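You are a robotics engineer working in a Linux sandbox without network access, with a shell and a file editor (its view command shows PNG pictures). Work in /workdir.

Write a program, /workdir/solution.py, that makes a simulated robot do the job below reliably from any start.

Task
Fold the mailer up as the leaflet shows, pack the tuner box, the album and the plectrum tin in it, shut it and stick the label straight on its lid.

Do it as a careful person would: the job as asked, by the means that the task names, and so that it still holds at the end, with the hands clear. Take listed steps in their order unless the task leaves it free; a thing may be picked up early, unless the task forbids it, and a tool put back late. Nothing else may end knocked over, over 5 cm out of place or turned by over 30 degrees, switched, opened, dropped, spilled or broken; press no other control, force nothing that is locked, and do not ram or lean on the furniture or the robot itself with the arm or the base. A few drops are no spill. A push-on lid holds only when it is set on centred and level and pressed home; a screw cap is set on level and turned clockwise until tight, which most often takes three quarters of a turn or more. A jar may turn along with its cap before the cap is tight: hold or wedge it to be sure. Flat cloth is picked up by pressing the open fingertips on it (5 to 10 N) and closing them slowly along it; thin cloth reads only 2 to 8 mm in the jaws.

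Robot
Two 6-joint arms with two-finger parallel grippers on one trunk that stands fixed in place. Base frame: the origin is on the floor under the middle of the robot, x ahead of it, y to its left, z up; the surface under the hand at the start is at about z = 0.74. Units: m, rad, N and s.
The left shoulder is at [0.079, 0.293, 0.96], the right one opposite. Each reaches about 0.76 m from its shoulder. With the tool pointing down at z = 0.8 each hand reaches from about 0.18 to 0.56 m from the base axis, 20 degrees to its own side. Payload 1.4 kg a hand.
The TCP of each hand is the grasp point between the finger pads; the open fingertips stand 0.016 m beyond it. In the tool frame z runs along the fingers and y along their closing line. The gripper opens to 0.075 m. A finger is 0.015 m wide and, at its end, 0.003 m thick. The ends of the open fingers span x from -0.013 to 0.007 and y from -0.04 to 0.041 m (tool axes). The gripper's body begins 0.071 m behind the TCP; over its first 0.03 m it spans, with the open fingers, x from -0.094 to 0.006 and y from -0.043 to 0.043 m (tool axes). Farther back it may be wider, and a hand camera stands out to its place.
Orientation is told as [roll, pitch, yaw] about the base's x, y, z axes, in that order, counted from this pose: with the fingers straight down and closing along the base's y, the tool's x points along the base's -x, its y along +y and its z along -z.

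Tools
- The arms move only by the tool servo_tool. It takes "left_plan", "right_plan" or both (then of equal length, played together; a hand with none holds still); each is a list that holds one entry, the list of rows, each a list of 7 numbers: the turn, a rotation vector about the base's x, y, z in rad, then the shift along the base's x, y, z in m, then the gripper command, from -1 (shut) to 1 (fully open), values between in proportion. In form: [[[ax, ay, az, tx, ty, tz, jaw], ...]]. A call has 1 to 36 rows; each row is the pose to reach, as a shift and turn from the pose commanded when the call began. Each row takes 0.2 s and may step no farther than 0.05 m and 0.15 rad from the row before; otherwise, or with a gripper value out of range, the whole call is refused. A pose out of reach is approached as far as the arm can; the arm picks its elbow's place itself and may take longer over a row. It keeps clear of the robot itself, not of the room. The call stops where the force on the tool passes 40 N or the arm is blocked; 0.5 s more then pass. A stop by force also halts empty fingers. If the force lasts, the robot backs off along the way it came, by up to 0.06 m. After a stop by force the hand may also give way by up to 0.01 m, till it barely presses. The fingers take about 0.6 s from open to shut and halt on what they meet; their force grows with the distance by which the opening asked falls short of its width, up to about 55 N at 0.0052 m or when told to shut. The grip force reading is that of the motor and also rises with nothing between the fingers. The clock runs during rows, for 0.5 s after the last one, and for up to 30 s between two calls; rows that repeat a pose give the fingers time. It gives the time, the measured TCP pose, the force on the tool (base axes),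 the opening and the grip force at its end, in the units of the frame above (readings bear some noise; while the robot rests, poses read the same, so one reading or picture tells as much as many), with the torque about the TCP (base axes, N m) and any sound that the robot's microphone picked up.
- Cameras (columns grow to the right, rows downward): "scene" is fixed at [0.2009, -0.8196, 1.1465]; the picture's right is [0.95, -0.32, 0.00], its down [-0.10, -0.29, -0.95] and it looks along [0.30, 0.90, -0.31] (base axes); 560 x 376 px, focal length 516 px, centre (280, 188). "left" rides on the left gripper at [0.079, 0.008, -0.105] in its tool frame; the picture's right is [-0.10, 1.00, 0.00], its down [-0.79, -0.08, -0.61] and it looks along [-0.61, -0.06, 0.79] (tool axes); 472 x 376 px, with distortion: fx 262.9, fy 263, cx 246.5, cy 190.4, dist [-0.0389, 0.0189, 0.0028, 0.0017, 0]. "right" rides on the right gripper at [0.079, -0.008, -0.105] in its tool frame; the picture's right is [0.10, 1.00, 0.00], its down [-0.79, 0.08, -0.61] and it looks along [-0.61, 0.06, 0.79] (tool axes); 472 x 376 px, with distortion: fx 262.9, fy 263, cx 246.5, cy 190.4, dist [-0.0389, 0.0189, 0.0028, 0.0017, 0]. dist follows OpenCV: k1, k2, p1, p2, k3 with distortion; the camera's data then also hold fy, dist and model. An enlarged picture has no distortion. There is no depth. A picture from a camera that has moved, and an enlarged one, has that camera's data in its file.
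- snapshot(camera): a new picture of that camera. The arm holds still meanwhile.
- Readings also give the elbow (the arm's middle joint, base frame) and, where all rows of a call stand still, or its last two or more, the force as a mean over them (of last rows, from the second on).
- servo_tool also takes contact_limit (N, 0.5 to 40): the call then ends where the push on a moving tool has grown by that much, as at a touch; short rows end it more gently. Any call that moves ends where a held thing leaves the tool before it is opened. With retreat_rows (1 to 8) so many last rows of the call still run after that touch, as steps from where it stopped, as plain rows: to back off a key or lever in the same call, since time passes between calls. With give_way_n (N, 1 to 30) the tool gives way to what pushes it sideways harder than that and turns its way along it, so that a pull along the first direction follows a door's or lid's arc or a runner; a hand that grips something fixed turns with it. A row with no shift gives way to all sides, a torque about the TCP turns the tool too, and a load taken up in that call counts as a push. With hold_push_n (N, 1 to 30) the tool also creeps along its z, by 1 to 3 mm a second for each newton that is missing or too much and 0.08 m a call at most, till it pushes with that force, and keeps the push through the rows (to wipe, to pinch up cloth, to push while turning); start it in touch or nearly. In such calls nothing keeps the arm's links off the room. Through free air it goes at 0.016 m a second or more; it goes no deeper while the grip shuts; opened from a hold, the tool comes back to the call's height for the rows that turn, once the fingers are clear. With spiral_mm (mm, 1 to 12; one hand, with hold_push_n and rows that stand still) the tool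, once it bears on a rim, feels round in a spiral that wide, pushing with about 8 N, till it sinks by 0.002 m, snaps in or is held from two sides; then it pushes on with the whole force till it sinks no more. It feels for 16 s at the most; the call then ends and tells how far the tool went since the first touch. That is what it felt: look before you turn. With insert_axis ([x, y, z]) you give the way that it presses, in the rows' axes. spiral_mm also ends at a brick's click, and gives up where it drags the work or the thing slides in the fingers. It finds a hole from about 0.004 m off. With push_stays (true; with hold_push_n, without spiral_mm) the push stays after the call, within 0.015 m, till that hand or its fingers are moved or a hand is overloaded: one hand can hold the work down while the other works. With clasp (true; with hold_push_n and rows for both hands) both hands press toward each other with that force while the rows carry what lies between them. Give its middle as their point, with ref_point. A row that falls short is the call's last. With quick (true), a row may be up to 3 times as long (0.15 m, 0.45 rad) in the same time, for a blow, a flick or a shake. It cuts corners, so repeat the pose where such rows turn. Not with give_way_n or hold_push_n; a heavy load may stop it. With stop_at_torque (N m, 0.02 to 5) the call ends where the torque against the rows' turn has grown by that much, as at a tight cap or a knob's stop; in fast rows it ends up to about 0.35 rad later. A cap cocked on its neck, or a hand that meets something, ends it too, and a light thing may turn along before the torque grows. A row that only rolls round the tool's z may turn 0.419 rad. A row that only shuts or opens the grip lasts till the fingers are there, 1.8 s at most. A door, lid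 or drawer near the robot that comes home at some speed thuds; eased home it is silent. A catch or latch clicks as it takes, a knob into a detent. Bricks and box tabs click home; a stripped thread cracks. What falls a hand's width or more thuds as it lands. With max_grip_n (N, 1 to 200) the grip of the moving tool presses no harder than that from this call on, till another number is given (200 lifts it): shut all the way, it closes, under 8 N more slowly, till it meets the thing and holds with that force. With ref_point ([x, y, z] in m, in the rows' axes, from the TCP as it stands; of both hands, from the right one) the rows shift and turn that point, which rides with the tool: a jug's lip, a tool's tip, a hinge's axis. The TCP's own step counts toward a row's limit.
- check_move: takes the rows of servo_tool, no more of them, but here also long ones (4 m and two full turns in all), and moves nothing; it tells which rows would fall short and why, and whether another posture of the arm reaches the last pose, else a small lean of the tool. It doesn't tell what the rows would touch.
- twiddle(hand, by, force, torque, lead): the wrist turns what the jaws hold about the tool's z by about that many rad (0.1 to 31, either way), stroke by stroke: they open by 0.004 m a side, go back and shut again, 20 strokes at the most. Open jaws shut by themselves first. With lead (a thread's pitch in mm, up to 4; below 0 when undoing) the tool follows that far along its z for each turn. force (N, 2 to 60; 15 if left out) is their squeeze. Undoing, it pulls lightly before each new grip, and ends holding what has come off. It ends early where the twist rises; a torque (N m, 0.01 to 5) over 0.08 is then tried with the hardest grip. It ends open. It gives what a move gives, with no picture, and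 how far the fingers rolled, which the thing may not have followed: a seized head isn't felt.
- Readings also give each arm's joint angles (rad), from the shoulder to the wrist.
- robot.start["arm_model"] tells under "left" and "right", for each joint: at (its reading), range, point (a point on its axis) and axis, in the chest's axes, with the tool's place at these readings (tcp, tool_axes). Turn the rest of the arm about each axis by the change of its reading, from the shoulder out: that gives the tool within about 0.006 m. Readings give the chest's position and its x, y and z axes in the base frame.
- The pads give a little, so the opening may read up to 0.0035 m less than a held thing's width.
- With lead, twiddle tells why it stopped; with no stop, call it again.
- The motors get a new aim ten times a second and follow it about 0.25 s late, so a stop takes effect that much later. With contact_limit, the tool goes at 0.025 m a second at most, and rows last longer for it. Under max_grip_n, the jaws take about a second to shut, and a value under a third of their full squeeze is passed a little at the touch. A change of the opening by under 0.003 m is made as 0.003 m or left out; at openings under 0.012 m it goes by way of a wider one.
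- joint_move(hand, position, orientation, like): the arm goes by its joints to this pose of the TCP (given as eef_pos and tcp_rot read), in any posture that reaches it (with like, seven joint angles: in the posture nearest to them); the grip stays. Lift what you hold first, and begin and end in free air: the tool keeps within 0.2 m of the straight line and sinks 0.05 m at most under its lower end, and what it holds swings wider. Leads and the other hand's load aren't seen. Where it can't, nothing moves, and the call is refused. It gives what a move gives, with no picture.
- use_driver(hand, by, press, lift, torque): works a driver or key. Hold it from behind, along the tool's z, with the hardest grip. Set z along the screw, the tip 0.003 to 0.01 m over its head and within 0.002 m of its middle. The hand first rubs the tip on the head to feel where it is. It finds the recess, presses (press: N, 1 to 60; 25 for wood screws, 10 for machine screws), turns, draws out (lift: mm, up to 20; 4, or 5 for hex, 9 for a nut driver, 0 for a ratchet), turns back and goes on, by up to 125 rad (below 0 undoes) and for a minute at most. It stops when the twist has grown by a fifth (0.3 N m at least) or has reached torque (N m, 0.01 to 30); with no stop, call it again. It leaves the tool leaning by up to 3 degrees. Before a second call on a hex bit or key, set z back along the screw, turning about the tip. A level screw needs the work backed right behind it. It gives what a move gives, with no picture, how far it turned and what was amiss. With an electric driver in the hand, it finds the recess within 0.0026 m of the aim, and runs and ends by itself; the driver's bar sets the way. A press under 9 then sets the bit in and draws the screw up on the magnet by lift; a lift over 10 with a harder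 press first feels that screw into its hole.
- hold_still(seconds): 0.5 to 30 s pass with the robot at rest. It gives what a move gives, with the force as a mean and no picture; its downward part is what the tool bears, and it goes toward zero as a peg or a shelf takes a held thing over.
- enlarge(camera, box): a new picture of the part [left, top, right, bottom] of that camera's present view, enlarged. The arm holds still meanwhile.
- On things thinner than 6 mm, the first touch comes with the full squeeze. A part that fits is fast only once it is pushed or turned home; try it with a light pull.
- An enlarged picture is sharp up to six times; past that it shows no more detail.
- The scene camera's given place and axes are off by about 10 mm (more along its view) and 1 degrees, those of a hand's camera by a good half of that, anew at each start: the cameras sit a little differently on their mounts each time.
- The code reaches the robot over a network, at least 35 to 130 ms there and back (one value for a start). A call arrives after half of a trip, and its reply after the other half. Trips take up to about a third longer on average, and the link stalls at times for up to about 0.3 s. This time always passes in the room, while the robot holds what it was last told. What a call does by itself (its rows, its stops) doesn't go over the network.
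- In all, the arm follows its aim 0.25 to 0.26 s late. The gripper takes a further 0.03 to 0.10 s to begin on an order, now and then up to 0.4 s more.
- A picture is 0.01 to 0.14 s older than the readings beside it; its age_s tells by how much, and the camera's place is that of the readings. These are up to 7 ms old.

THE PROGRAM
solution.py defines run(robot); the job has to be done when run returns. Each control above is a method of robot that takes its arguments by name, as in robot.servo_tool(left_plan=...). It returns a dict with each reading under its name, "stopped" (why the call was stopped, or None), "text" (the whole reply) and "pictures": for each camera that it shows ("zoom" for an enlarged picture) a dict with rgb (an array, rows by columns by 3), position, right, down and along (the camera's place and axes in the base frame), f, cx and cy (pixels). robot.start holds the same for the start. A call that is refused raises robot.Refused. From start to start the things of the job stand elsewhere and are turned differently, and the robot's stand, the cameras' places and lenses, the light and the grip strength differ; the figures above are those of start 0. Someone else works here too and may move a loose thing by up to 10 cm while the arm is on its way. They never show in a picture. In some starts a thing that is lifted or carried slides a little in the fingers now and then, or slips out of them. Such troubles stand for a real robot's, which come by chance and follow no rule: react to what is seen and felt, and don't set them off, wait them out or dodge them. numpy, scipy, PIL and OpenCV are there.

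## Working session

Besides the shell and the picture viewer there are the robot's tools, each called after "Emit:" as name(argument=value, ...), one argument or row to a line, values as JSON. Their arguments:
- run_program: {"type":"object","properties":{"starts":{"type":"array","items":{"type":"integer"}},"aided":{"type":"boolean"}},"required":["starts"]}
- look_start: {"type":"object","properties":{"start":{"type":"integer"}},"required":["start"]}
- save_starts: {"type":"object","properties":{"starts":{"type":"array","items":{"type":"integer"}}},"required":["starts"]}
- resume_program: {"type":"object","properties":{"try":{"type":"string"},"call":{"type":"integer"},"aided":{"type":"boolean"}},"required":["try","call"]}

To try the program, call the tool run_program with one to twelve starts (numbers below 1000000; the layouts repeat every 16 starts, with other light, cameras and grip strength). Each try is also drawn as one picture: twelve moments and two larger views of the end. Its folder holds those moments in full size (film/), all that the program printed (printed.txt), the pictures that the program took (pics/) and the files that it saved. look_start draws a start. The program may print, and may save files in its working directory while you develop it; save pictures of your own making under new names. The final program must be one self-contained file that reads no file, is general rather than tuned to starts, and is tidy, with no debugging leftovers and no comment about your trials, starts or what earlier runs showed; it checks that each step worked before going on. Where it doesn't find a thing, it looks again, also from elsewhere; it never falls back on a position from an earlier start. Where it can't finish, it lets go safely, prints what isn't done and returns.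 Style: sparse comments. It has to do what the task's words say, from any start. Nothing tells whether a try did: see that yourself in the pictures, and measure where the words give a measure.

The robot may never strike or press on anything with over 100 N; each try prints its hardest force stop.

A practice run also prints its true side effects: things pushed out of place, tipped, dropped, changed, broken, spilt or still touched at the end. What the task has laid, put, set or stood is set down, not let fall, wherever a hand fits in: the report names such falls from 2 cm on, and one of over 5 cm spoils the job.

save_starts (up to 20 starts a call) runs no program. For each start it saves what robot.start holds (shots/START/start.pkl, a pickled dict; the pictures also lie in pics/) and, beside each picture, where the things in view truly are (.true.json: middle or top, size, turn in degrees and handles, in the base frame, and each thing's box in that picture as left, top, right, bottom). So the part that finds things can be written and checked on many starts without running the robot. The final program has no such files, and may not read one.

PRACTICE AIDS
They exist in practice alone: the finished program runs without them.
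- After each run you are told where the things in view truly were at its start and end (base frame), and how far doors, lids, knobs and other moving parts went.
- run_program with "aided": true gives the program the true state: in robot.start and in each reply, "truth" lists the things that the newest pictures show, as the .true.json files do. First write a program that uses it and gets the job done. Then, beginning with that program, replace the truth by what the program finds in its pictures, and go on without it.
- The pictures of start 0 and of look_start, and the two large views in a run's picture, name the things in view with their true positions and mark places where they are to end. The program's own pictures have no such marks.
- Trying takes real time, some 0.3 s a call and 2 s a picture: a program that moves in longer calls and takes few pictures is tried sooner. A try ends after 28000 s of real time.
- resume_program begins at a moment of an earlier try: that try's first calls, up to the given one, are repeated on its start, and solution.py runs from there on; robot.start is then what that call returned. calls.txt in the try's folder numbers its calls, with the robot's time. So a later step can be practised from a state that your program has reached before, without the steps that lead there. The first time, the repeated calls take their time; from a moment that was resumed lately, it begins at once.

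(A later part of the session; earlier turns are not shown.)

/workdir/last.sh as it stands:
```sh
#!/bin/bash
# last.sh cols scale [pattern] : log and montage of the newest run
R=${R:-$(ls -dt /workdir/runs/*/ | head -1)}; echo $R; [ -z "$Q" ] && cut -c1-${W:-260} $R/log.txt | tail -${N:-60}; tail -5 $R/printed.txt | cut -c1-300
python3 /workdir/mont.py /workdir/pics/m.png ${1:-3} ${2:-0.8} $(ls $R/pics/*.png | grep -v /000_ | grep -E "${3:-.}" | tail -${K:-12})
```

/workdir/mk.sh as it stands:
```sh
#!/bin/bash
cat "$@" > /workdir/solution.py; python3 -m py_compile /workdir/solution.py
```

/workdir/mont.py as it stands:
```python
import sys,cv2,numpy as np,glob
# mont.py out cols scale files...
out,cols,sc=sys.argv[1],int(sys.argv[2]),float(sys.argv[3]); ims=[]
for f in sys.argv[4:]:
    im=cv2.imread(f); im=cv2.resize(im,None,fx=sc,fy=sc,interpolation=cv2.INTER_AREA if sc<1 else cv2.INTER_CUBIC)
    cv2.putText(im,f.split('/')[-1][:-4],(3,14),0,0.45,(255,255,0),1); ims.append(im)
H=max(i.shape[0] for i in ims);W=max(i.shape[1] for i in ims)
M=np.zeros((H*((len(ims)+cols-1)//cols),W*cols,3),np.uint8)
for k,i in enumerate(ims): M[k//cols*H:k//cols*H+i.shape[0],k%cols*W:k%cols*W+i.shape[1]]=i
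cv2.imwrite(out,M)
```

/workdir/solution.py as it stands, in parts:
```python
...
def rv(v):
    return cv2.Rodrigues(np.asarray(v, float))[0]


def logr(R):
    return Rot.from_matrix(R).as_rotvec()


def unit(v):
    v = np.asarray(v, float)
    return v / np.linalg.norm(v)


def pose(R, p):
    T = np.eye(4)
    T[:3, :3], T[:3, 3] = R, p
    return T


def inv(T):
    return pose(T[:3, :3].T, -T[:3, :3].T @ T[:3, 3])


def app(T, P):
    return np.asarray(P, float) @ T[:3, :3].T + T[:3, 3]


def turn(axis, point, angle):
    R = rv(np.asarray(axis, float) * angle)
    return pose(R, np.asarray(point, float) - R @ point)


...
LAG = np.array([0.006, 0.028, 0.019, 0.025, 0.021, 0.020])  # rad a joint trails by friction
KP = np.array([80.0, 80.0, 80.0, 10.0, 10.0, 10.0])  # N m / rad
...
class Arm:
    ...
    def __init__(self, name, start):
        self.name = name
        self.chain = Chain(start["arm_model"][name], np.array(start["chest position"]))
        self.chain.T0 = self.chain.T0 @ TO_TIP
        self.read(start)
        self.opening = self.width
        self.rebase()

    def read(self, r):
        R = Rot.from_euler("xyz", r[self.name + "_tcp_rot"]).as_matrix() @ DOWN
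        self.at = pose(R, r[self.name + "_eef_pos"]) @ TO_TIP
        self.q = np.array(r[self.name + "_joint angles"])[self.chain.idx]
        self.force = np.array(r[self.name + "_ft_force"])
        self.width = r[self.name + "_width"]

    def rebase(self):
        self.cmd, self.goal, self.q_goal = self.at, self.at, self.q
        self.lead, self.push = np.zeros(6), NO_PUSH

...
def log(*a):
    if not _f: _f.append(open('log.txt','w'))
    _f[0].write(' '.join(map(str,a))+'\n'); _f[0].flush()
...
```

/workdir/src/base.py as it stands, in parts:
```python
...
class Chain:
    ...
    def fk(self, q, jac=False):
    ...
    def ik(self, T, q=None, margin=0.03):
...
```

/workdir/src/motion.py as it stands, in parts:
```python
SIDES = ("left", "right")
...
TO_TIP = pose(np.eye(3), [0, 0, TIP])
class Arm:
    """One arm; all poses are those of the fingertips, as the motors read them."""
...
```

View /workdir/pics/m.png

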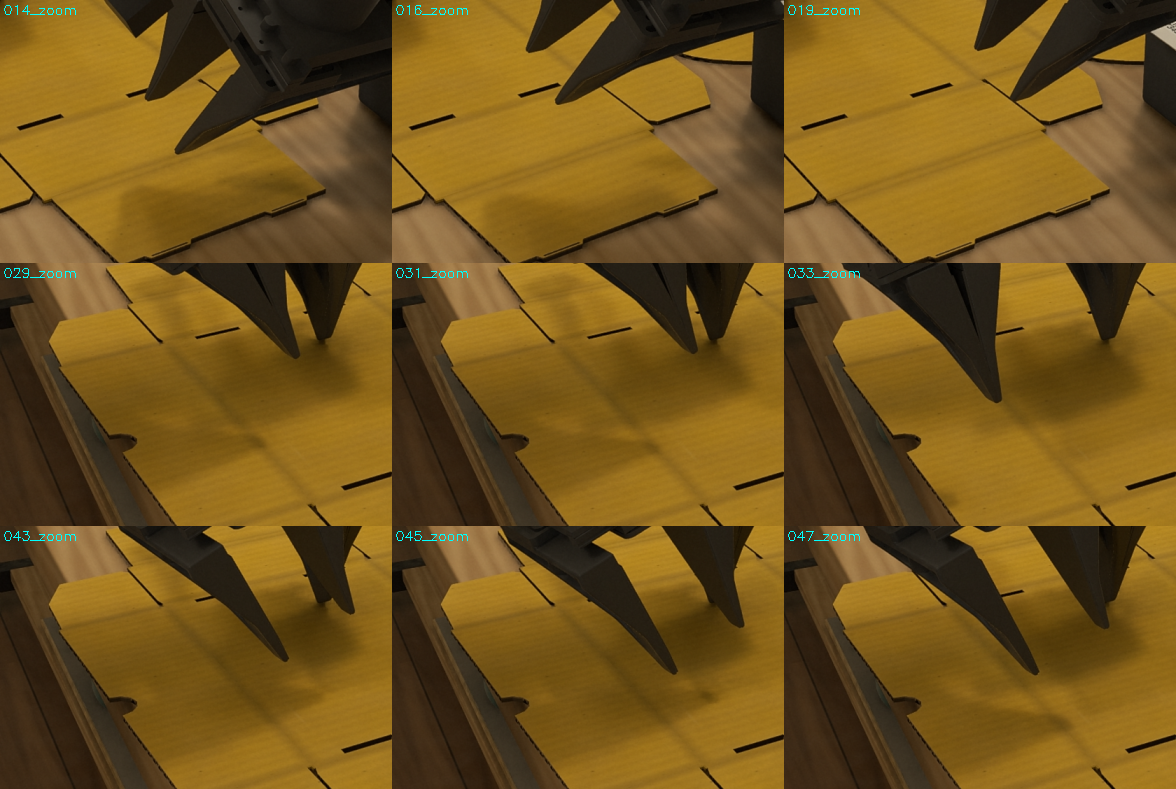

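```bash
cd /workdir
cat > src/vision.py <<'E'


THICK = 0.003
MID = THICK / 2
TABLE = 0.74


def mirrored(half):
    return half + [(u, -v) for u, v in half[::-1]]


def blank_panels():
    """name: (parent, hinge point, hinge axis, outline) of the flat blank, in mm; u runs to the lid, v left."""
    P = {
        "floor": (None, (0, 0), (1, 0), mirrored([(-66.5, 108), (66.5, 108)])),
        "front": ("floor", (-66.5, 0), (0, 1), mirrored([(-119, 3), (-123, 9), (-129, 10.5), (-129, 105), (-66.5, 105)])),
        "back": ("floor", (66.5, 0), (0, -1), mirrored([(66.5, 105), (129.5, 105)])),
        "lid": ("back", (129.5, 0), (0, -1), mirrored([(129.5, 97), (259, 97)])),
        "tuck": ("lid", (259, 0), (0, -1), mirrored([(259, 96), (305, 94), (313, 90), (317, 82)])),
    }
    ear = [(68.5, 105), (68.5, 160), (71, 165), (76, 167), (108, 167), (127, 143), (129, 105)]
    wing = [(133, 97), (136, 112), (146, 127), (160, 139), (183, 147), (210, 150), (235, 150), (253, 97)]
    for s, n in ((1, "l"), (-1, "r")):
        def side(points, k=1):
            return [(k * u, s * v) for u, v in points]
        P["outer_" + n] = ("floor", (0, 108 * s), (s, 0), side([(-66.5, 108), (-66.5, 171.2), (66.5, 171.2), (66.5, 108)]))
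        P["top_" + n] = ("outer_" + n, (0, 171.2 * s), (s, 0), side([(-63, 171.2), (-63, 178), (63, 178), (63, 171.2)]))
        P["inner_" + n] = ("top_" + n, (0, 178 * s), (s, 0), side([(-62, 178), (-62, 240), (62, 240), (62, 178)]))
        P["fear_" + n] = ("front", (-98, 105 * s), (s, 0), side(ear, -1))
        P["bear_" + n] = ("back", (98, 105 * s), (s, 0), side(ear))
        P["wing_" + n] = ("lid", (193, 97 * s), (s, 0), side(wing))
    return {n: (p, np.array([*h, MID * 1000]) / 1000, unit([*a, 0]), np.array(o) / 1000) for n, (p, h, a, o) in P.items()}


PANELS = blank_panels()
SLOTS = [np.array([(a * 20, b * 99.5), (a * 47, b * 99.5), (a * 47, b * 104), (a * 20, b * 104)]) / 1000
         for a in (-1, 1) for b in (-1, 1)]


def panel_poses(angles):
    out = {}
    for n, (parent, point, axis, _) in PANELS.items():
        out[n] = np.eye(4) if parent is None else out[parent] @ turn(axis, point, angles.get(n, 0.0))
    return out


def inside(poly, pts):
    a, b = poly[:, None], np.roll(poly, -1, 0)[:, None]
    x, y = pts[None, :, 0], pts[None, :, 1]
    cross = (a[..., 1] > y) != (b[..., 1] > y)
    at = a[..., 0] + (y - a[..., 1]) * (b[..., 0] - a[..., 0]) / (b[..., 1] - a[..., 1] + 1e-12)
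    return (cross & (x < at)).sum(0) % 2 == 1


def cut_edges(step=0.005):
    """Points along the cut edges: panel, place, direction along the edge, direction away from the card."""
    rows = []
    loops = [(n, p[3], 1) for n, p in PANELS.items()] + [("floor", s, -1) for s in SLOTS]
    for n, poly, sense in loops:
        for a, b in zip(poly, np.roll(poly, -1, 0)):
            t = unit(b - a)
            out = np.array([t[1], -t[0]])
            out = out * sense * (-1 if inside(poly, ((a + b) / 2 + 1e-4 * out)[None])[0] else 1)
            k = max(1, round(np.linalg.norm(b - a) / step))
            pts = a + (b - a) * ((np.arange(k) + 0.5) / k)[:, None]
            if sense > 0:
                pts = pts[~np.any([inside(p[3], pts + 0.0006 * out) for p in PANELS.values()], 0)]
            rows += [(n, [*p, MID], [*t, 0], [*out, 0]) for p in pts]
    return [np.array(c) for c in zip(*rows)]


EDGE_PANEL, EDGE_AT, EDGE_ALONG, EDGE_OUT = cut_edges()


class View:
    """A picture with its camera; T is the camera's pose as the robot reports it."""

    def __init__(self, pic):
        self.rgb = np.asarray(pic["rgb"])
        U, _, V = np.linalg.svd(np.array([pic["right"], pic["down"], pic["along"]]).T)
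        self.T = pose(U @ V, pic["position"])
        self.f = np.array([pic["f"], pic.get("fy", pic["f"])])
        self.c = np.array([pic["cx"], pic["cy"]]) - 0.5
        self.dist = np.array(pic.get("dist", [0.0] * 5), float)
        self.size = np.array(self.rgb.shape[1::-1])
        im = cv2.GaussianBlur(self.rgb.astype(np.float32), (0, 0), 0.6)
        self.im = im
        self.yellow = np.minimum(im[..., 0], im[..., 1] * 1.25) - 1.6 * im[..., 2]
        self.blocked = np.zeros(self.rgb.shape[:2], np.uint8)

    def project(self, Q):
        """Pixels of points given in the camera's frame."""
        p = Q[..., :2] / np.maximum(Q[..., 2:], 1e-3)
        x, y = p[..., 0], p[..., 1]
        k1, k2, p1, p2, _ = self.dist
        r = np.minimum(x * x + y * y, 2.5)
        g = 1 + k1 * r + k2 * r * r
        p = np.stack([x * g + 2 * p1 * x * y + p2 * (r + 2 * x * x), y * g + p1 * (r + 2 * y * y) + 2 * p2 * x * y], -1)
        return p * self.f + self.c

    def rays(self, px):
        K = np.array([[self.f[0], 0, self.c[0]], [0, self.f[1], self.c[1]], [0, 0, 1]])
        p = cv2.undistortPoints(np.asarray(px, float).reshape(-1, 1, 2), K, self.dist).reshape(-1, 2)
        return np.c_[p, np.ones(len(p))]

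    def sample(self, im, px):
        px = np.asarray(px, np.float32)
        grid = px if px.ndim == 3 else px[None]
        out = cv2.remap(im, grid[..., 0], grid[..., 1], cv2.INTER_LINEAR, borderMode=cv2.BORDER_REPLICATE)
        return out if px.ndim == 3 else out[0]

    def free(self, px, margin=3):
        ok = np.all((px > margin) & (px < self.size - 1 - margin), -1)
        return ok & (self.sample(self.blocked, np.clip(px, -9, 999)) == 0)


def visible_edges(view, C, angles):
    """Edge points of the faces turned to a camera, for C = the mailer's pose in that camera's frame."""
    poses = {n: C @ T for n, T in panel_poses(angles).items()}
    at = EDGE_AT.copy()
    Q, keep = np.zeros_like(at), np.ones(len(at), bool)
    along, out = np.zeros_like(at), np.zeros_like(at)
    for n, T in poses.items():
        m = EDGE_PANEL == n
        eye = inv(T)[:3, 3]
        at[m, 2] += MID * np.sign(eye[2] - MID)
        Q[m], along[m], out[m] = app(T, at[m]), EDGE_ALONG[m] @ T[:3, :3].T, EDGE_OUT[m] @ T[:3, :3].T
        keep[m] = abs(eye[2] - MID) > 0.12 * np.linalg.norm(Q[m], axis=1)
    px = view.project(Q)
    keep &= (Q[:, 2] > 0.03) & view.free(px)
    for n, T in poses.items():
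        eye, q = inv(T)[:3, 3], app(inv(T), Q)
        t = (MID - eye[2]) / (q[:, 2] - eye[2] + 1e-12)
        hit = (t > 0) & ((1 - t) * np.linalg.norm(Q, axis=1) > 0.002) & (EDGE_PANEL != n)
        keep &= ~(hit & inside(PANELS[n][3], (eye + t[:, None] * (q - eye))[:, :2]))
    t = view.project(Q + 1e-4 * along) - px
    normal = np.c_[t[:, 1], -t[:, 0]] / (np.linalg.norm(t, axis=1)[:, None] + 1e-12)
    normal *= np.sign(np.sum(normal * (view.project(Q + 1e-4 * out) - px), 1))[:, None]
    return EDGE_PANEL[keep], at[keep], px[keep], normal[keep]


def find_steps(view, px, normal, reach):
    """Along each normal, the nearest clear step from card to something else."""
    s = np.arange(-reach - 2, reach + 2.01, 0.5)
    line = px[:, None] + s[None, :, None] * normal[:, None]
    y = view.sample(view.yellow, line)
    drop = (y[:, :-4] - y[:, 4:]) / (np.maximum(y[:, :-4], 0) + 25) * (y[:, :-4] > 12)
    slope = (y[:, :-4] - y[:, 4:]) * (drop > 0.2) * view.free(line[:, 2:-2], 1)
    s = s[2:-2]
    k = np.clip(np.argmax(slope * np.exp(-0.5 * (s / (0.6 * reach)) ** 2), 1), 1, len(s) - 2)
    i = np.arange(len(px))
    for _ in range(3):
        k = np.clip(k + (slope[i, k + 1] > slope[i, k]) - (slope[i, k - 1] > slope[i, k]), 1, len(s) - 2)
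    a, b, c = slope[i, k - 1], slope[i, k], slope[i, k + 1]
    sub = np.clip(0.25 * (c - a) / np.maximum(2 * b - a - c, 1e-6), -0.5, 0.5)
    return px + (s[k] + sub)[:, None] * normal, b > 0


def nudge(T, x):
    return T @ pose(rv(x[3:6]), x[:3])


def place_edges(names, at, angles):
    poses, P = panel_poses(angles), np.zeros_like(at)
    for n in set(names):
        P[names == n] = app(poses[n], at[names == n])
    return P


def fit_view(view, C0, angles, reaches=(24, 14, 8, 5, 3), sigma=(0.02, 0.08)):
    x = np.zeros(6)
    for reach in reaches:
        names, at, px, normal = visible_edges(view, nudge(C0, x), angles)
        seen, ok = find_steps(view, px, normal, reach)
        P, seen, normal = place_edges(names[ok], at[ok], angles), seen[ok], normal[ok]

        def res(x):
            e = np.sum((view.project(app(nudge(C0, x), P)) - seen) * normal, 1)
            return np.r_[e, x / np.repeat(sigma, 3)]
        r = least_squares(res, x, loss="cauchy", f_scale=reach / 5, x_scale=np.repeat(sigma, 3), max_nfev=15)
        x = r.x
    return nudge(C0, x), np.sum(np.abs(r.fun[:-6]) < 1), len(px), np.median(np.abs(r.fun[:-6]))
E
cat > lib.py <<'E'
import pickle,glob,os,sys,json
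for _n in ('base','motion','vision'): exec(open(f'/workdir/src/{_n}.py').read())
np.set_printoptions(suppress=True,linewidth=200,precision=2)
def truthM(t):
    t={x['name']:x for x in t}; m=t['mailer']
    return pose(rv(Z*(m['yaw']+90)*D),[*m['centre'][:2],0.74])
def draw(view,C,angles,sc=1):
    im=cv2.resize(view.rgb[:,:,::-1],None,fx=sc,fy=sc,interpolation=cv2.INTER_CUBIC)
    n,at,px,nm=visible_edges(view,C,angles)
    for p in px: cv2.circle(im,tuple(np.round((p+0.5)*sc-0.5).astype(int).tolist()),1,(255,0,0),-1)
    return im
def mont(ims,cols,out='/workdir/pics/m.png'):
    H=max(i.shape[0] for i in ims);W=max(i.shape[1] for i in ims)
    M=np.zeros((H*((len(ims)+cols-1)//cols),W*cols,3),np.uint8)
    for k,i in enumerate(ims): M[k//cols*H:k//cols*H+i.shape[0],k%cols*W:k%cols*W+i.shape[1]]=i
    cv2.imwrite(out,M)
E
cat > /tmp/v1.py <<'E'
exec(open('/workdir/lib.py').read())
u,v=np.meshgrid(np.arange(0.335,-0.145,-0.0004),np.arange(0.26,-0.26,-0.0004),indexing='ij'); G=np.stack([u,v,0*u+0.003],-1)
acc=np.zeros((*u.shape,3));W=np.zeros(u.shape); out=[]
for R in ('runs/006_start0','runs/006_start3'):
    L=pickle.load(open(R+'/log.pkl','rb')); M=truthM(L[0]['truth'])
    for l in L:
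        vw=View(l['pic'][l['cam']]); 
        dark=(vw.im.max(2)<75).astype(np.uint8); vw.blocked=cv2.dilate(cv2.morphologyEx(dark,cv2.MORPH_OPEN,np.ones((7,7))),np.ones((9,9)))
        C,n,N,med=fit_view(vw,inv(vw.T)@M,{})
        Tt=M@inv(C); E=inv(vw.T)@Tt
        print(R[-1],l['cam'][0],n,N,round(med,2),(Tt[:3,3]-vw.T[:3,3])*1000,logr(Tt[:3,:3]@vw.T[:3,:3].T)/D)
        out.append((R,l['cam'],l['r'],vw.T,C,n,N))
        Q=app(C,G); px=vw.project(Q); w=vw.free(px)*(Q[...,2]>0.05)*(0.2/np.maximum(Q[...,2],.05))**4*(n>0.5*N)
        acc+=vw.sample(vw.rgb,px)*w[...,None];W+=w
pickle.dump(out,open('/tmp/fits.pkl','wb'))
im=np.clip(acc/(W[...,None]+1e-9),0,255).astype(np.uint8)[:,:,::-1].copy()
pickle.dump(im,open('/tmp/avg.pkl','wb'))
for p in EDGE_AT: cv2.circle(im,(int((0.26-p[1])/0.0004),int((0.335-p[0])/0.0004)),1,(255,0,0),-1)
cv2.imwrite('pics/m.png',im)
E
time python3 /tmp/v1.py | awk 'NR%2'
```

```text
0 r 114 209 0.5 [ 0.98  0.67 -3.87] [-1.59  0.65  1.11]
0 r 156 242 0.47 [ 4.29 -0.37 -2.83] [-1.6  -0.07  1.48]
0 r 163 240 0.34 [ 1.21  0.75 -2.89] [-0.92  0.23  1.35]
0 r 127 248 0.42 [ 0.78  1.17 -3.37] [-1.08  0.15  1.03]
0 r 155 251 0.45 [ 1.19  2.   -3.27] [-0.75 -0.17  0.96]
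0 r 120 227 0.7 [ 0.73 -1.24 -3.36] [-0.38  0.52  1.73]
0 r 148 278 0.65 [ 0.51  0.19 -3.61] [-0.73 -0.36  1.17]
0 l 131 229 0.56 [ 2.61 11.24  5.39] [-0.87  1.2   0.45]
0 l 160 257 0.32 [-1.67  4.7   3.58] [-0.29  1.51  0.16]
0 l 227 406 0.29 [-1.8   3.63  3.41] [-1.19  1.66  0.4 ]
0 l 164 262 0.36 [-0.85  8.26  6.12] [-1.02  1.62  0.32]
0 l 91 187 0.5 [8.72 7.93 6.58] [-1.68  0.82  1.42]
0 l 145 244 0.41 [0.92 9.92 5.1 ] [-1.18  1.35 -0.07]
0 l 163 292 0.51 [ 6.11  7.31 10.28] [-1.25  1.23  0.99]
3 r 137 244 0.71 [-0.97 -7.8   0.39] [-1.49  2.12  2.22]
3 r 182 266 0.53 [  0.04 -11.41  -1.4 ] [-0.98  1.73  1.24]
3 r 212 326 0.44 [  2.25 -10.58  -1.16] [0.33 2.35 1.59]
3 r 145 248 0.57 [ 0.7  -7.87  1.31] [-0.82  1.65  2.03]
3 r 190 321 0.51 [ 7.51 -9.11  4.54] [-0.24  1.52  1.27]
3 r 117 180 0.32 [ 4.75 -8.27  2.46] [-0.21  2.1   2.16]
3 r 159 270 0.68 [ 2.97 -6.62  4.45] [-0.28  1.26  1.11]
3 l 142 217 0.59 [ 4.51 -2.11 -8.37] [3.21 1.51 1.05]
3 l 217 330 0.51 [ 1.88  0.37 -6.85] [2.8  0.22 1.21]
3 l 145 212 0.45 [ 4.54 -2.67 -9.1 ] [ 1.73  2.05 -0.14]
3 l 190 304 0.54 [  5.22  -0.97 -11.01] [2.44 1.94 0.03]
3 l 185 294 0.66 [ 8.91  0.57 -9.8 ] [2.79 1.49 0.85]
3 l 162 228 0.45 [ 10.44   7.85 -15.47] [2.59 1.31 0.86]
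3 l 162 239 0.43 [ 6.22  5.04 -8.  ] [2.59 1.38 0.66]
real	0m13.093s
user	0m12.863s
sys	0m0.724s
```

View /workdir/pics/m.png

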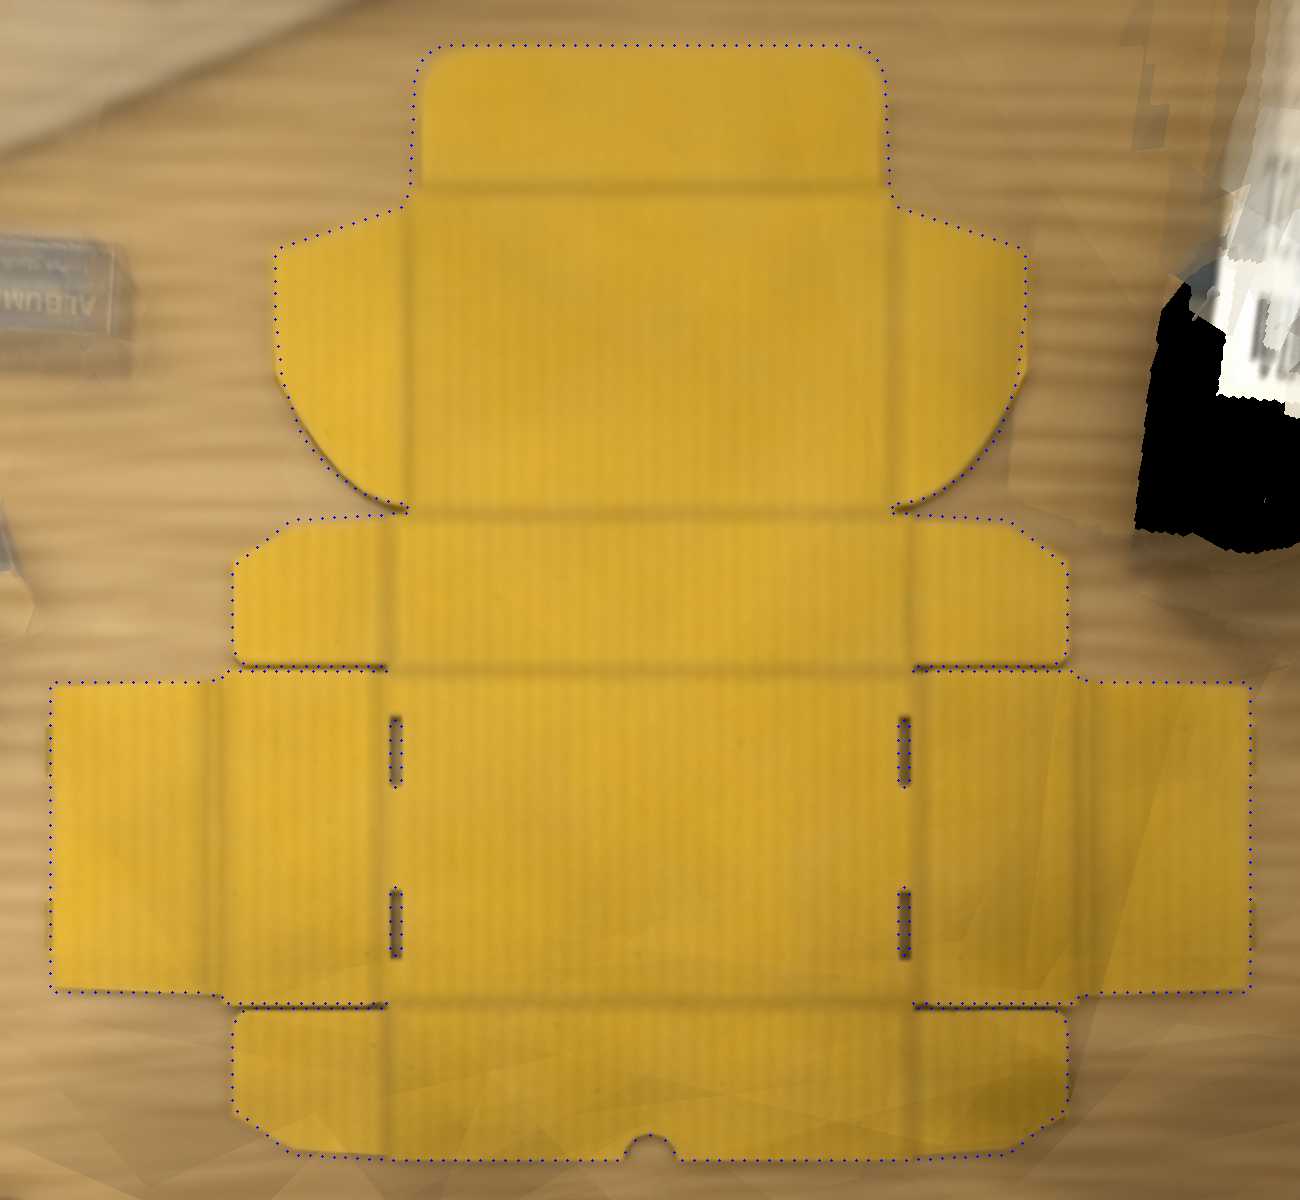

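```bash
cd /workdir; python3 - <<'E'
s=open('src/vision.py').read()
s=s.replace("[(259, 96), (305, 94), (313, 90), (317, 82)]","[(259, 92), (301, 91.5), (308.5, 89.5), (314, 84), (316, 77)]")
s=s.replace("(108, 167), (127, 143), (129, 105)]","(107, 167), (125.5, 144), (127.5, 105)]")
s=s.replace("[(133, 97), (136, 112), (146, 127), (160, 139), (183, 147), (210, 150), (235, 150), (253, 97)]","[(132.5, 97), (137, 112), (149, 127), (165, 140), (185, 150), (233, 150), (251, 97)]")
s=s.replace("(-62, 240), (62, 240)","(-60.5, 240), (60.5, 240)").replace("a * 20","a * 19.3").replace("a * 47","a * 47.7")
open('src/vision.py','w').write(s)
E
cat > /tmp/f1.py <<'E'
exec(open('/workdir/lib.py').read())
ims=[]
for s in (0,3,7,13):
    st=pickle.load(open(f'shots/{s}/start.pkl','rb'))
    for h in SIDES:
        a=Arm(h,st); vw=View(st['pictures'][h]); Cn=inv(vw.T)@a.at
        if s<4: print(h,inv(Cn)[:3].round(4),vw.f,vw.c,vw.dist)
        im=cv2.resize((255*(vw.rgb[:,:,::-1]/255)**0.6).astype(np.uint8),None,fx=3,fy=3,interpolation=cv2.INTER_CUBIC)
        for sg in(-1,1):
            P=np.array([[0.006,0.0375+0.002+0.027*0.194,-0.027],[0.006,0.0395,0],[0.006,0.0375,0],[-0.006,0.0375,0],[-0.006-0.04*0.9,0.0375,-0.04]])*[1,sg,1]
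            cv2.polylines(im,[((vw.project(app(Cn,P))+0.5)*3).astype(np.int32)],False,(255,255,0),1)
        ims.append(im[420:900,300:1150])
mont([cv2.resize(i,None,fx=.8,fy=.8) for i in ims[:4]],2)
E
python3 /tmp/f1.py
cat > /tmp/v2.py <<'E'
exec(open('/workdir/lib.py').read())
F=pickle.load(open('/tmp/fits.pkl','rb'))
for R in ('runs/006_start0','runs/006_start3'):
  st=pickle.load(open(R+'/moves.pkl','rb'))[0]; M0=truthM(st['truth']); mv=pickle.load(open(R+'/moves.pkl','rb'))[1]
  for h in SIDES:
    a=Arm(h,st); obs=[]
    for RR,hh,r,Tc,C,n,N in F:
        if RR==R and hh==h:
            a.read(r); K,J,pts=a.chain.fk(a.q,True)
            Cm=[c for c,rr in mv if rr['time_s']==r['time_s']][0][h]@TO_TIP
            lag=np.sign(a.chain.ik(Cm@inv(a.at)@K,a.q,0)[0]-a.q)
            # gravity moments from point masses
            ms=[(1.0,(pts[1]+pts[2])/2,2),(1.0,(pts[2]+pts[3])/2,3),(0.5,pts[4],4),(0.4,pts[5],5),(0.7,app(K,[-0.04,0,-0.12]),6)]
            g=np.array([sum(m*9.8*np.cross(p-pts[j],-Z)@J[3:,j] for m,p,k in ms if k>j) for j in range(6)])
            obs.append((a.q.copy(),a.at,inv(a.at)@Tc,C,g,lag))
    for name,use in(('off',[]),('sag',[0]),('sag+lash',[0,1])):
      def res(x):
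        M=pose(rv(Z*x[2]),[x[0],x[1],0])@M0; e=[]
        for q,T,Cn,C,g,lag in obs:
            dq=x[3:9]+(x[15:21]*g if 0 in use else 0)+(x[21:27]*lag if 1 in use else 0)
            Tt=a.chain.fk(q+dq)@inv(a.chain.fk(q))@T
            Tv=M@inv(C)@inv(nudge(Cn,x[9:15])); e+=[*((Tv-Tt)[:3,3]*1000),*(logr(Tv[:3,:3]@Tt[:3,:3].T)/D*2)]
        return np.r_[e,x/np.r_[.001,.001,.008,[.02]*6,[.005]*3,[.01]*3,[.01]*6,[.01]*6]]
      r=least_squares(res,np.zeros(27),loss='soft_l1'); e=r.fun[:-27].reshape(-1,6)
      print(R[-1],h,name,'rms',e.std(0),'off',r.x[3:9]/D,*(['\n      cam',r.x[9:12]*1000,r.x[12:15]/D,'sag',r.x[15:21]/D,'lash',r.x[21:27]/D] if len(use)>1 else []))
E
python3 /tmp/v1.py >/dev/null; python3 /tmp/v2.py;  python3 /tmp/f1.py >/dev/null
```

```text
left [[-0.1  -0.79 -0.61  0.08]
 [ 1.   -0.08 -0.06  0.01]
 [ 0.   -0.61  0.79 -0.12]] [262.9 263. ] [246.  189.9] [-0.04  0.02  0.    0.    0.  ]
right [[ 0.1  -0.79 -0.61  0.08]
 [ 1.    0.08  0.06 -0.01]
 [ 0.   -0.61  0.79 -0.12]] [262.9 263. ] [246.  189.9] [-0.04  0.02  0.    0.    0.  ]
left [[-0.1  -0.79 -0.61  0.08]
 [ 1.   -0.07 -0.06  0.01]
 [ 0.   -0.61  0.79 -0.12]] [262.9 263. ] [246.  189.9] [-0.04  0.02  0.    0.    0.  ]
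right [[ 0.1  -0.79 -0.61  0.08]
 [ 1.    0.08  0.06 -0.01]
 [ 0.   -0.61  0.79 -0.12]] [262.9 263. ] [246.  189.9] [-0.04  0.02  0.    0.    0.  ]
0 left off rms [1.46 1.44 0.65 0.83 0.41 0.62] off [-1.12  0.23  0.45  0.2  -1.7   0.01]
0 left sag rms [1.07 1.42 0.57 0.77 0.5  0.6 ] off [-1.13 -0.16 -0.66  0.1  -1.91 -0.06]
0 left sag+lash rms [1.11 1.08 0.66 0.76 0.41 0.42] off [-1.21 -0.31 -0.67  0.16 -1.84 -0.03] 
      cam [-1.73  4.77 -2.25] [0.05 0.   0.09] sag [-0.    0.03  0.19  0.49  0.03  0.01] lash [-0.11 -0.13 -0.12 -0.12 -0.19 -0.2 ]
0 right off rms [0.77 0.63 0.72 0.64 0.48 0.73] off [-0.46  0.4   0.4  -0.14  0.43 -1.28]
0 right sag rms [0.62 0.6  0.64 0.56 0.39 0.73] off [-0.27  1.04 -0.4  -0.1   0.43 -1.28]
0 right sag+lash rms [0.53 0.67 0.52 0.45 0.29 0.34] off [-0.21  0.7  -0.97  0.07  0.37 -1.34] 
      cam [ 1.66 -0.37  0.69] [ 0.21  0.14 -0.25] sag [-0.   -0.01  0.13  0.36  0.07  0.  ] lash [-0.05 -0.05  0.02 -0.07 -0.13 -0.24]
3 left off rms [1.5  1.46 0.8  0.36 0.62 0.64] off [-2.49 -0.79  2.69  0.44  0.96  0.24]
3 left sag rms [1.41 1.53 0.83 0.36 0.6  0.64] off [-2.33 -0.48  1.64  0.52  1.    0.21]
3 left sag+lash rms [0.87 0.95 0.84 0.4  0.56 0.41] off [-2.    0.29  0.74  0.53  1.01  0.24] 
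      cam [-2.96 -1.89  5.08] [0.11 0.48 0.29] sag [-0.   -0.04  0.19  0.23 -0.02 -0.  ] lash [-0.26 -0.11 -0.09 -0.16 -0.13 -0.32]
3 right off rms [1.2  0.74 1.11 0.71 0.82 0.75] off [-2.49  0.68  0.92  1.48 -1.17 -2.19]
3 right sag rms [1.07 0.82 0.89 0.73 0.73 0.75] off [-2.17  2.04 -0.    1.61 -1.18 -2.24]
3 right sag+lash rms [0.83 0.77 0.87 0.66 0.71 0.31] off [-2.12  1.4  -0.34  1.73 -1.25 -2.22] 
      cam [ 5.06  2.34 -4.51] [-0.92  0.21 -0.29] sag [-0.   -0.03  0.08  0.23  0.11 -0.  ] lash [-0.1  -0.14 -0.04 -0.07 -0.03 -0.24]
```

View /workdir/pics/m.png

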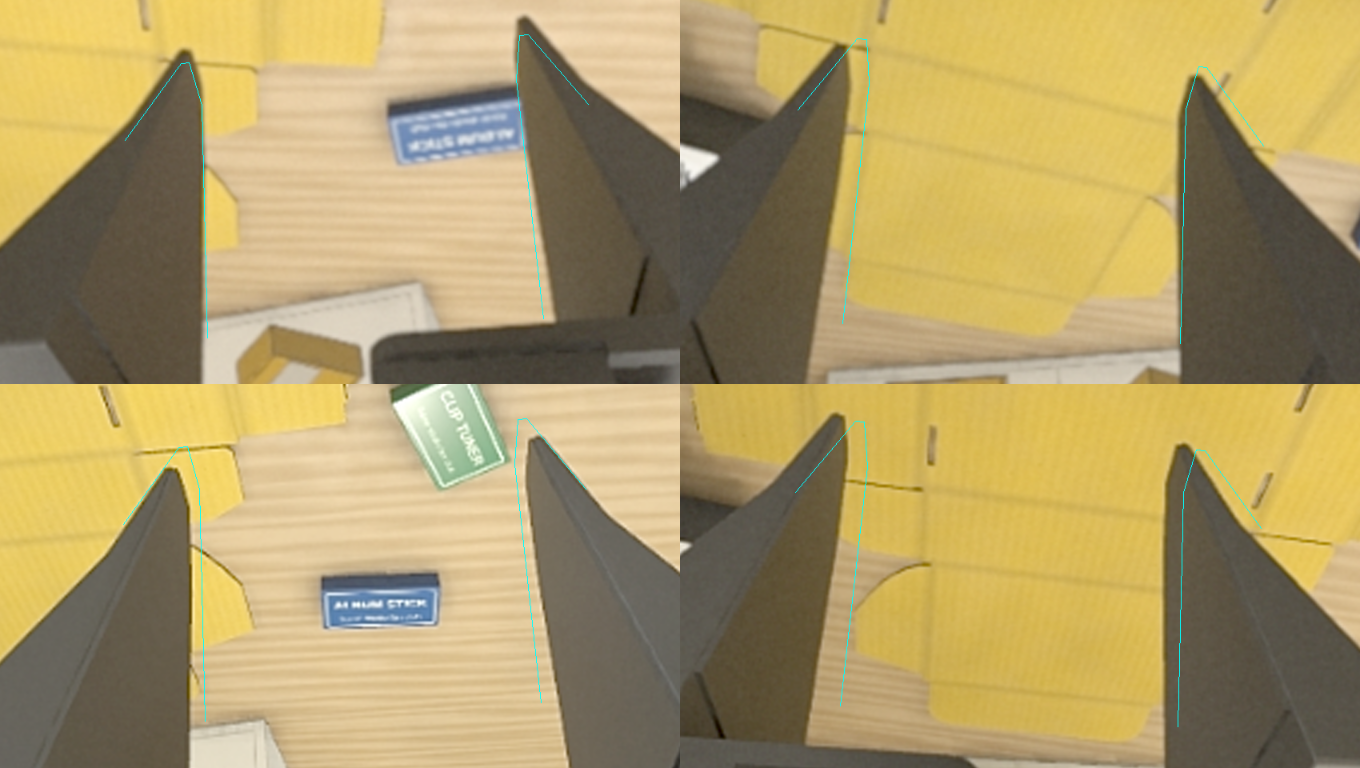

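```bash
cd /workdir; cat > /tmp/f2.py <<'E'
exec(open('/workdir/lib.py').read())
def outline(p,w):
    V=np.array([[0.006+p[0],0.018+p[1],-0.054],[0.006+p[0]/2,0.0072+p[2],-0.027+p[3]],[0.006,0.002+p[4],-0.0006],[0.006,0.0005,0],[-0.006+p[5],0+p[8],0],[-0.033+p[6],p[7],-0.03]])
    P=[];Tn=[]
    for sg in(-1,1):
        W=(V+[0,w/2,0])*[1,sg,1]
        for a,b,n in zip(W,W[1:],(10,12,2,4,14)):
            t=(np.arange(n)+0.5)/n; P.append(a+(b-a)*t[:,None]); Tn.append(np.tile(unit(b-a)*sg,(n,1)))
    return np.vstack(P),np.vstack(Tn)
def meas(vw,C,p,w,reach):
    P,Tn=outline(p,w); px=vw.project(app(C,P)); t=vw.project(app(C,P+1e-4*Tn))-px
    nm=np.c_[-t[:,1],t[:,0]]/np.linalg.norm(t,axis=1)[:,None]
    s=np.arange(-reach-1.5,reach+1.51,0.5); y=vw.sample(vw.im.mean(2),px[:,None]+s[None,:,None]*nm[:,None])
    sl=(y[:,4:]-y[:,:-4]); sl=sl*(sl>0.25*y[:,4:]); s=s[2:-2]; k=np.clip(sl.argmax(1),1,len(s)-2); i=np.arange(len(px))
    a,b,c=sl[i,k-1],sl[i,k],sl[i,k+1]; sub=np.clip(0.25*(c-a)/np.maximum(2*b-a-c,1e-6),-.5,.5)
    return px+(s[k]+sub)[:,None]*nm,nm,b>8
V=[]
for s in range(16):
    st=pickle.load(open(f'shots/{s}/start.pkl','rb'))
    for h in SIDES:
        a=Arm(h,st); vw=View(st['pictures'][h]); V.append([vw,inv(a.at)@vw.T,a.width,np.zeros(6)])
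p=np.zeros(9); SG=np.array([.0035]*3+[.007]*3)
for it,reach in enumerate((16,10,5,3,3,2,2,2)):
    O=[meas(vw,inv(nudge(Cn,x)),p,w,reach) for vw,Cn,w,x in V]
    def r1(x,v,o,p): return np.r_[np.sum((v[0].project(app(inv(nudge(v[1],x)),outline(p,v[2])[0]))-o[0])*o[1],1)*o[2]*2,x/SG]
    if it<3:
        for v,o in zip(V,O): v[3]=least_squares(r1,v[3],args=(v,o,p),loss='cauchy',f_scale=reach/2.5,x_scale=SG).x
    else:
        from scipy.sparse import lil_matrix
        S=lil_matrix((32*90+9,9+192)); S[:,:9]=1
        for i in range(32): S[i*90:i*90+90,9+6*i:15+6*i]=1
        r=least_squares(lambda y:np.r_[np.concatenate([r1(y[9+6*i:15+6*i],V[i],O[i],y[:9]) for i in range(32)]),y[:9]/0.002],np.r_[p,np.ravel([v[3] for v in V])],jac_sparsity=S,loss='soft_l1',x_scale=0.003,max_nfev=15)
        p=r.x[:9]
        for i in range(32): V[i][3]=r.x[9+6*i:15+6*i]
        print(p*1000,np.median(np.abs(r.fun))/2)
Xs=np.array([v[3] for v in V]); print(Xs.mean(0)*1000,Xs.std(0)*1000); print(Xs[[0,1,6,7]]*1000, [int(o[2].sum()) for o in O])
ims=[]
for vw,Cn,w,x in V[:4]:
    im=cv2.resize((255*(vw.rgb[:,:,::-1]/255)**0.6).astype(np.uint8),None,fx=3,fy=3,interpolation=cv2.INTER_CUBIC)
    for q in vw.project(app(inv(nudge(Cn,x)),outline(p,w)[0])): cv2.circle(im,tuple(((q+.5)*3).astype(int).tolist()),1,(0,0,255),-1)
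    ims.append(im[420:800,350:1100])
mont(ims[:2],2)
E
time python3 /tmp/f2.py
```

```text
[ 0.68  0.21  0.49 -0.91  1.13 -0.26  1.72  1.06  0.41] 0.09802029163548556
[ 0.42  0.64  0.67 -0.62  1.26 -0.28  1.16  1.16  0.5 ] 0.09144545743668064
[ 0.53  0.51  0.64 -0.67  1.27 -0.31  1.29  1.15  0.5 ] 0.09107183697138808
[ 0.57  0.47  0.64 -0.69  1.28 -0.34  1.23  1.16  0.51] 0.08956277790385767
[ 0.56  0.5   0.64 -0.68  1.28 -0.33  1.26  1.16  0.51] 0.08996536698811965
[ 0.26 -1.72 -1.26  0.83 -1.31  1.51] [3.18 3.5  6.1  7.49 4.49 6.68]
[[  0.13   4.4   -3.52   2.07  -1.26   8.07]
 [  2.79  -1.04   2.46   4.6    1.6   -2.37]
 [ -1.13  -4.49   6.99   1.1    6.9    6.03]
 [  4.57  -0.02  -1.98 -13.76   0.13  -2.5 ]] [83, 80, 49, 78, 84, 60, 84, 80, 83, 80, 84, 78, 84, 82, 84, 84, 84, 80, 82, 79, 78, 80, 81, 81, 83, 83, 83, 84, 84, 54, 84, 81]
real	0m12.217s
user	0m12.107s
sys	0m0.187s
```

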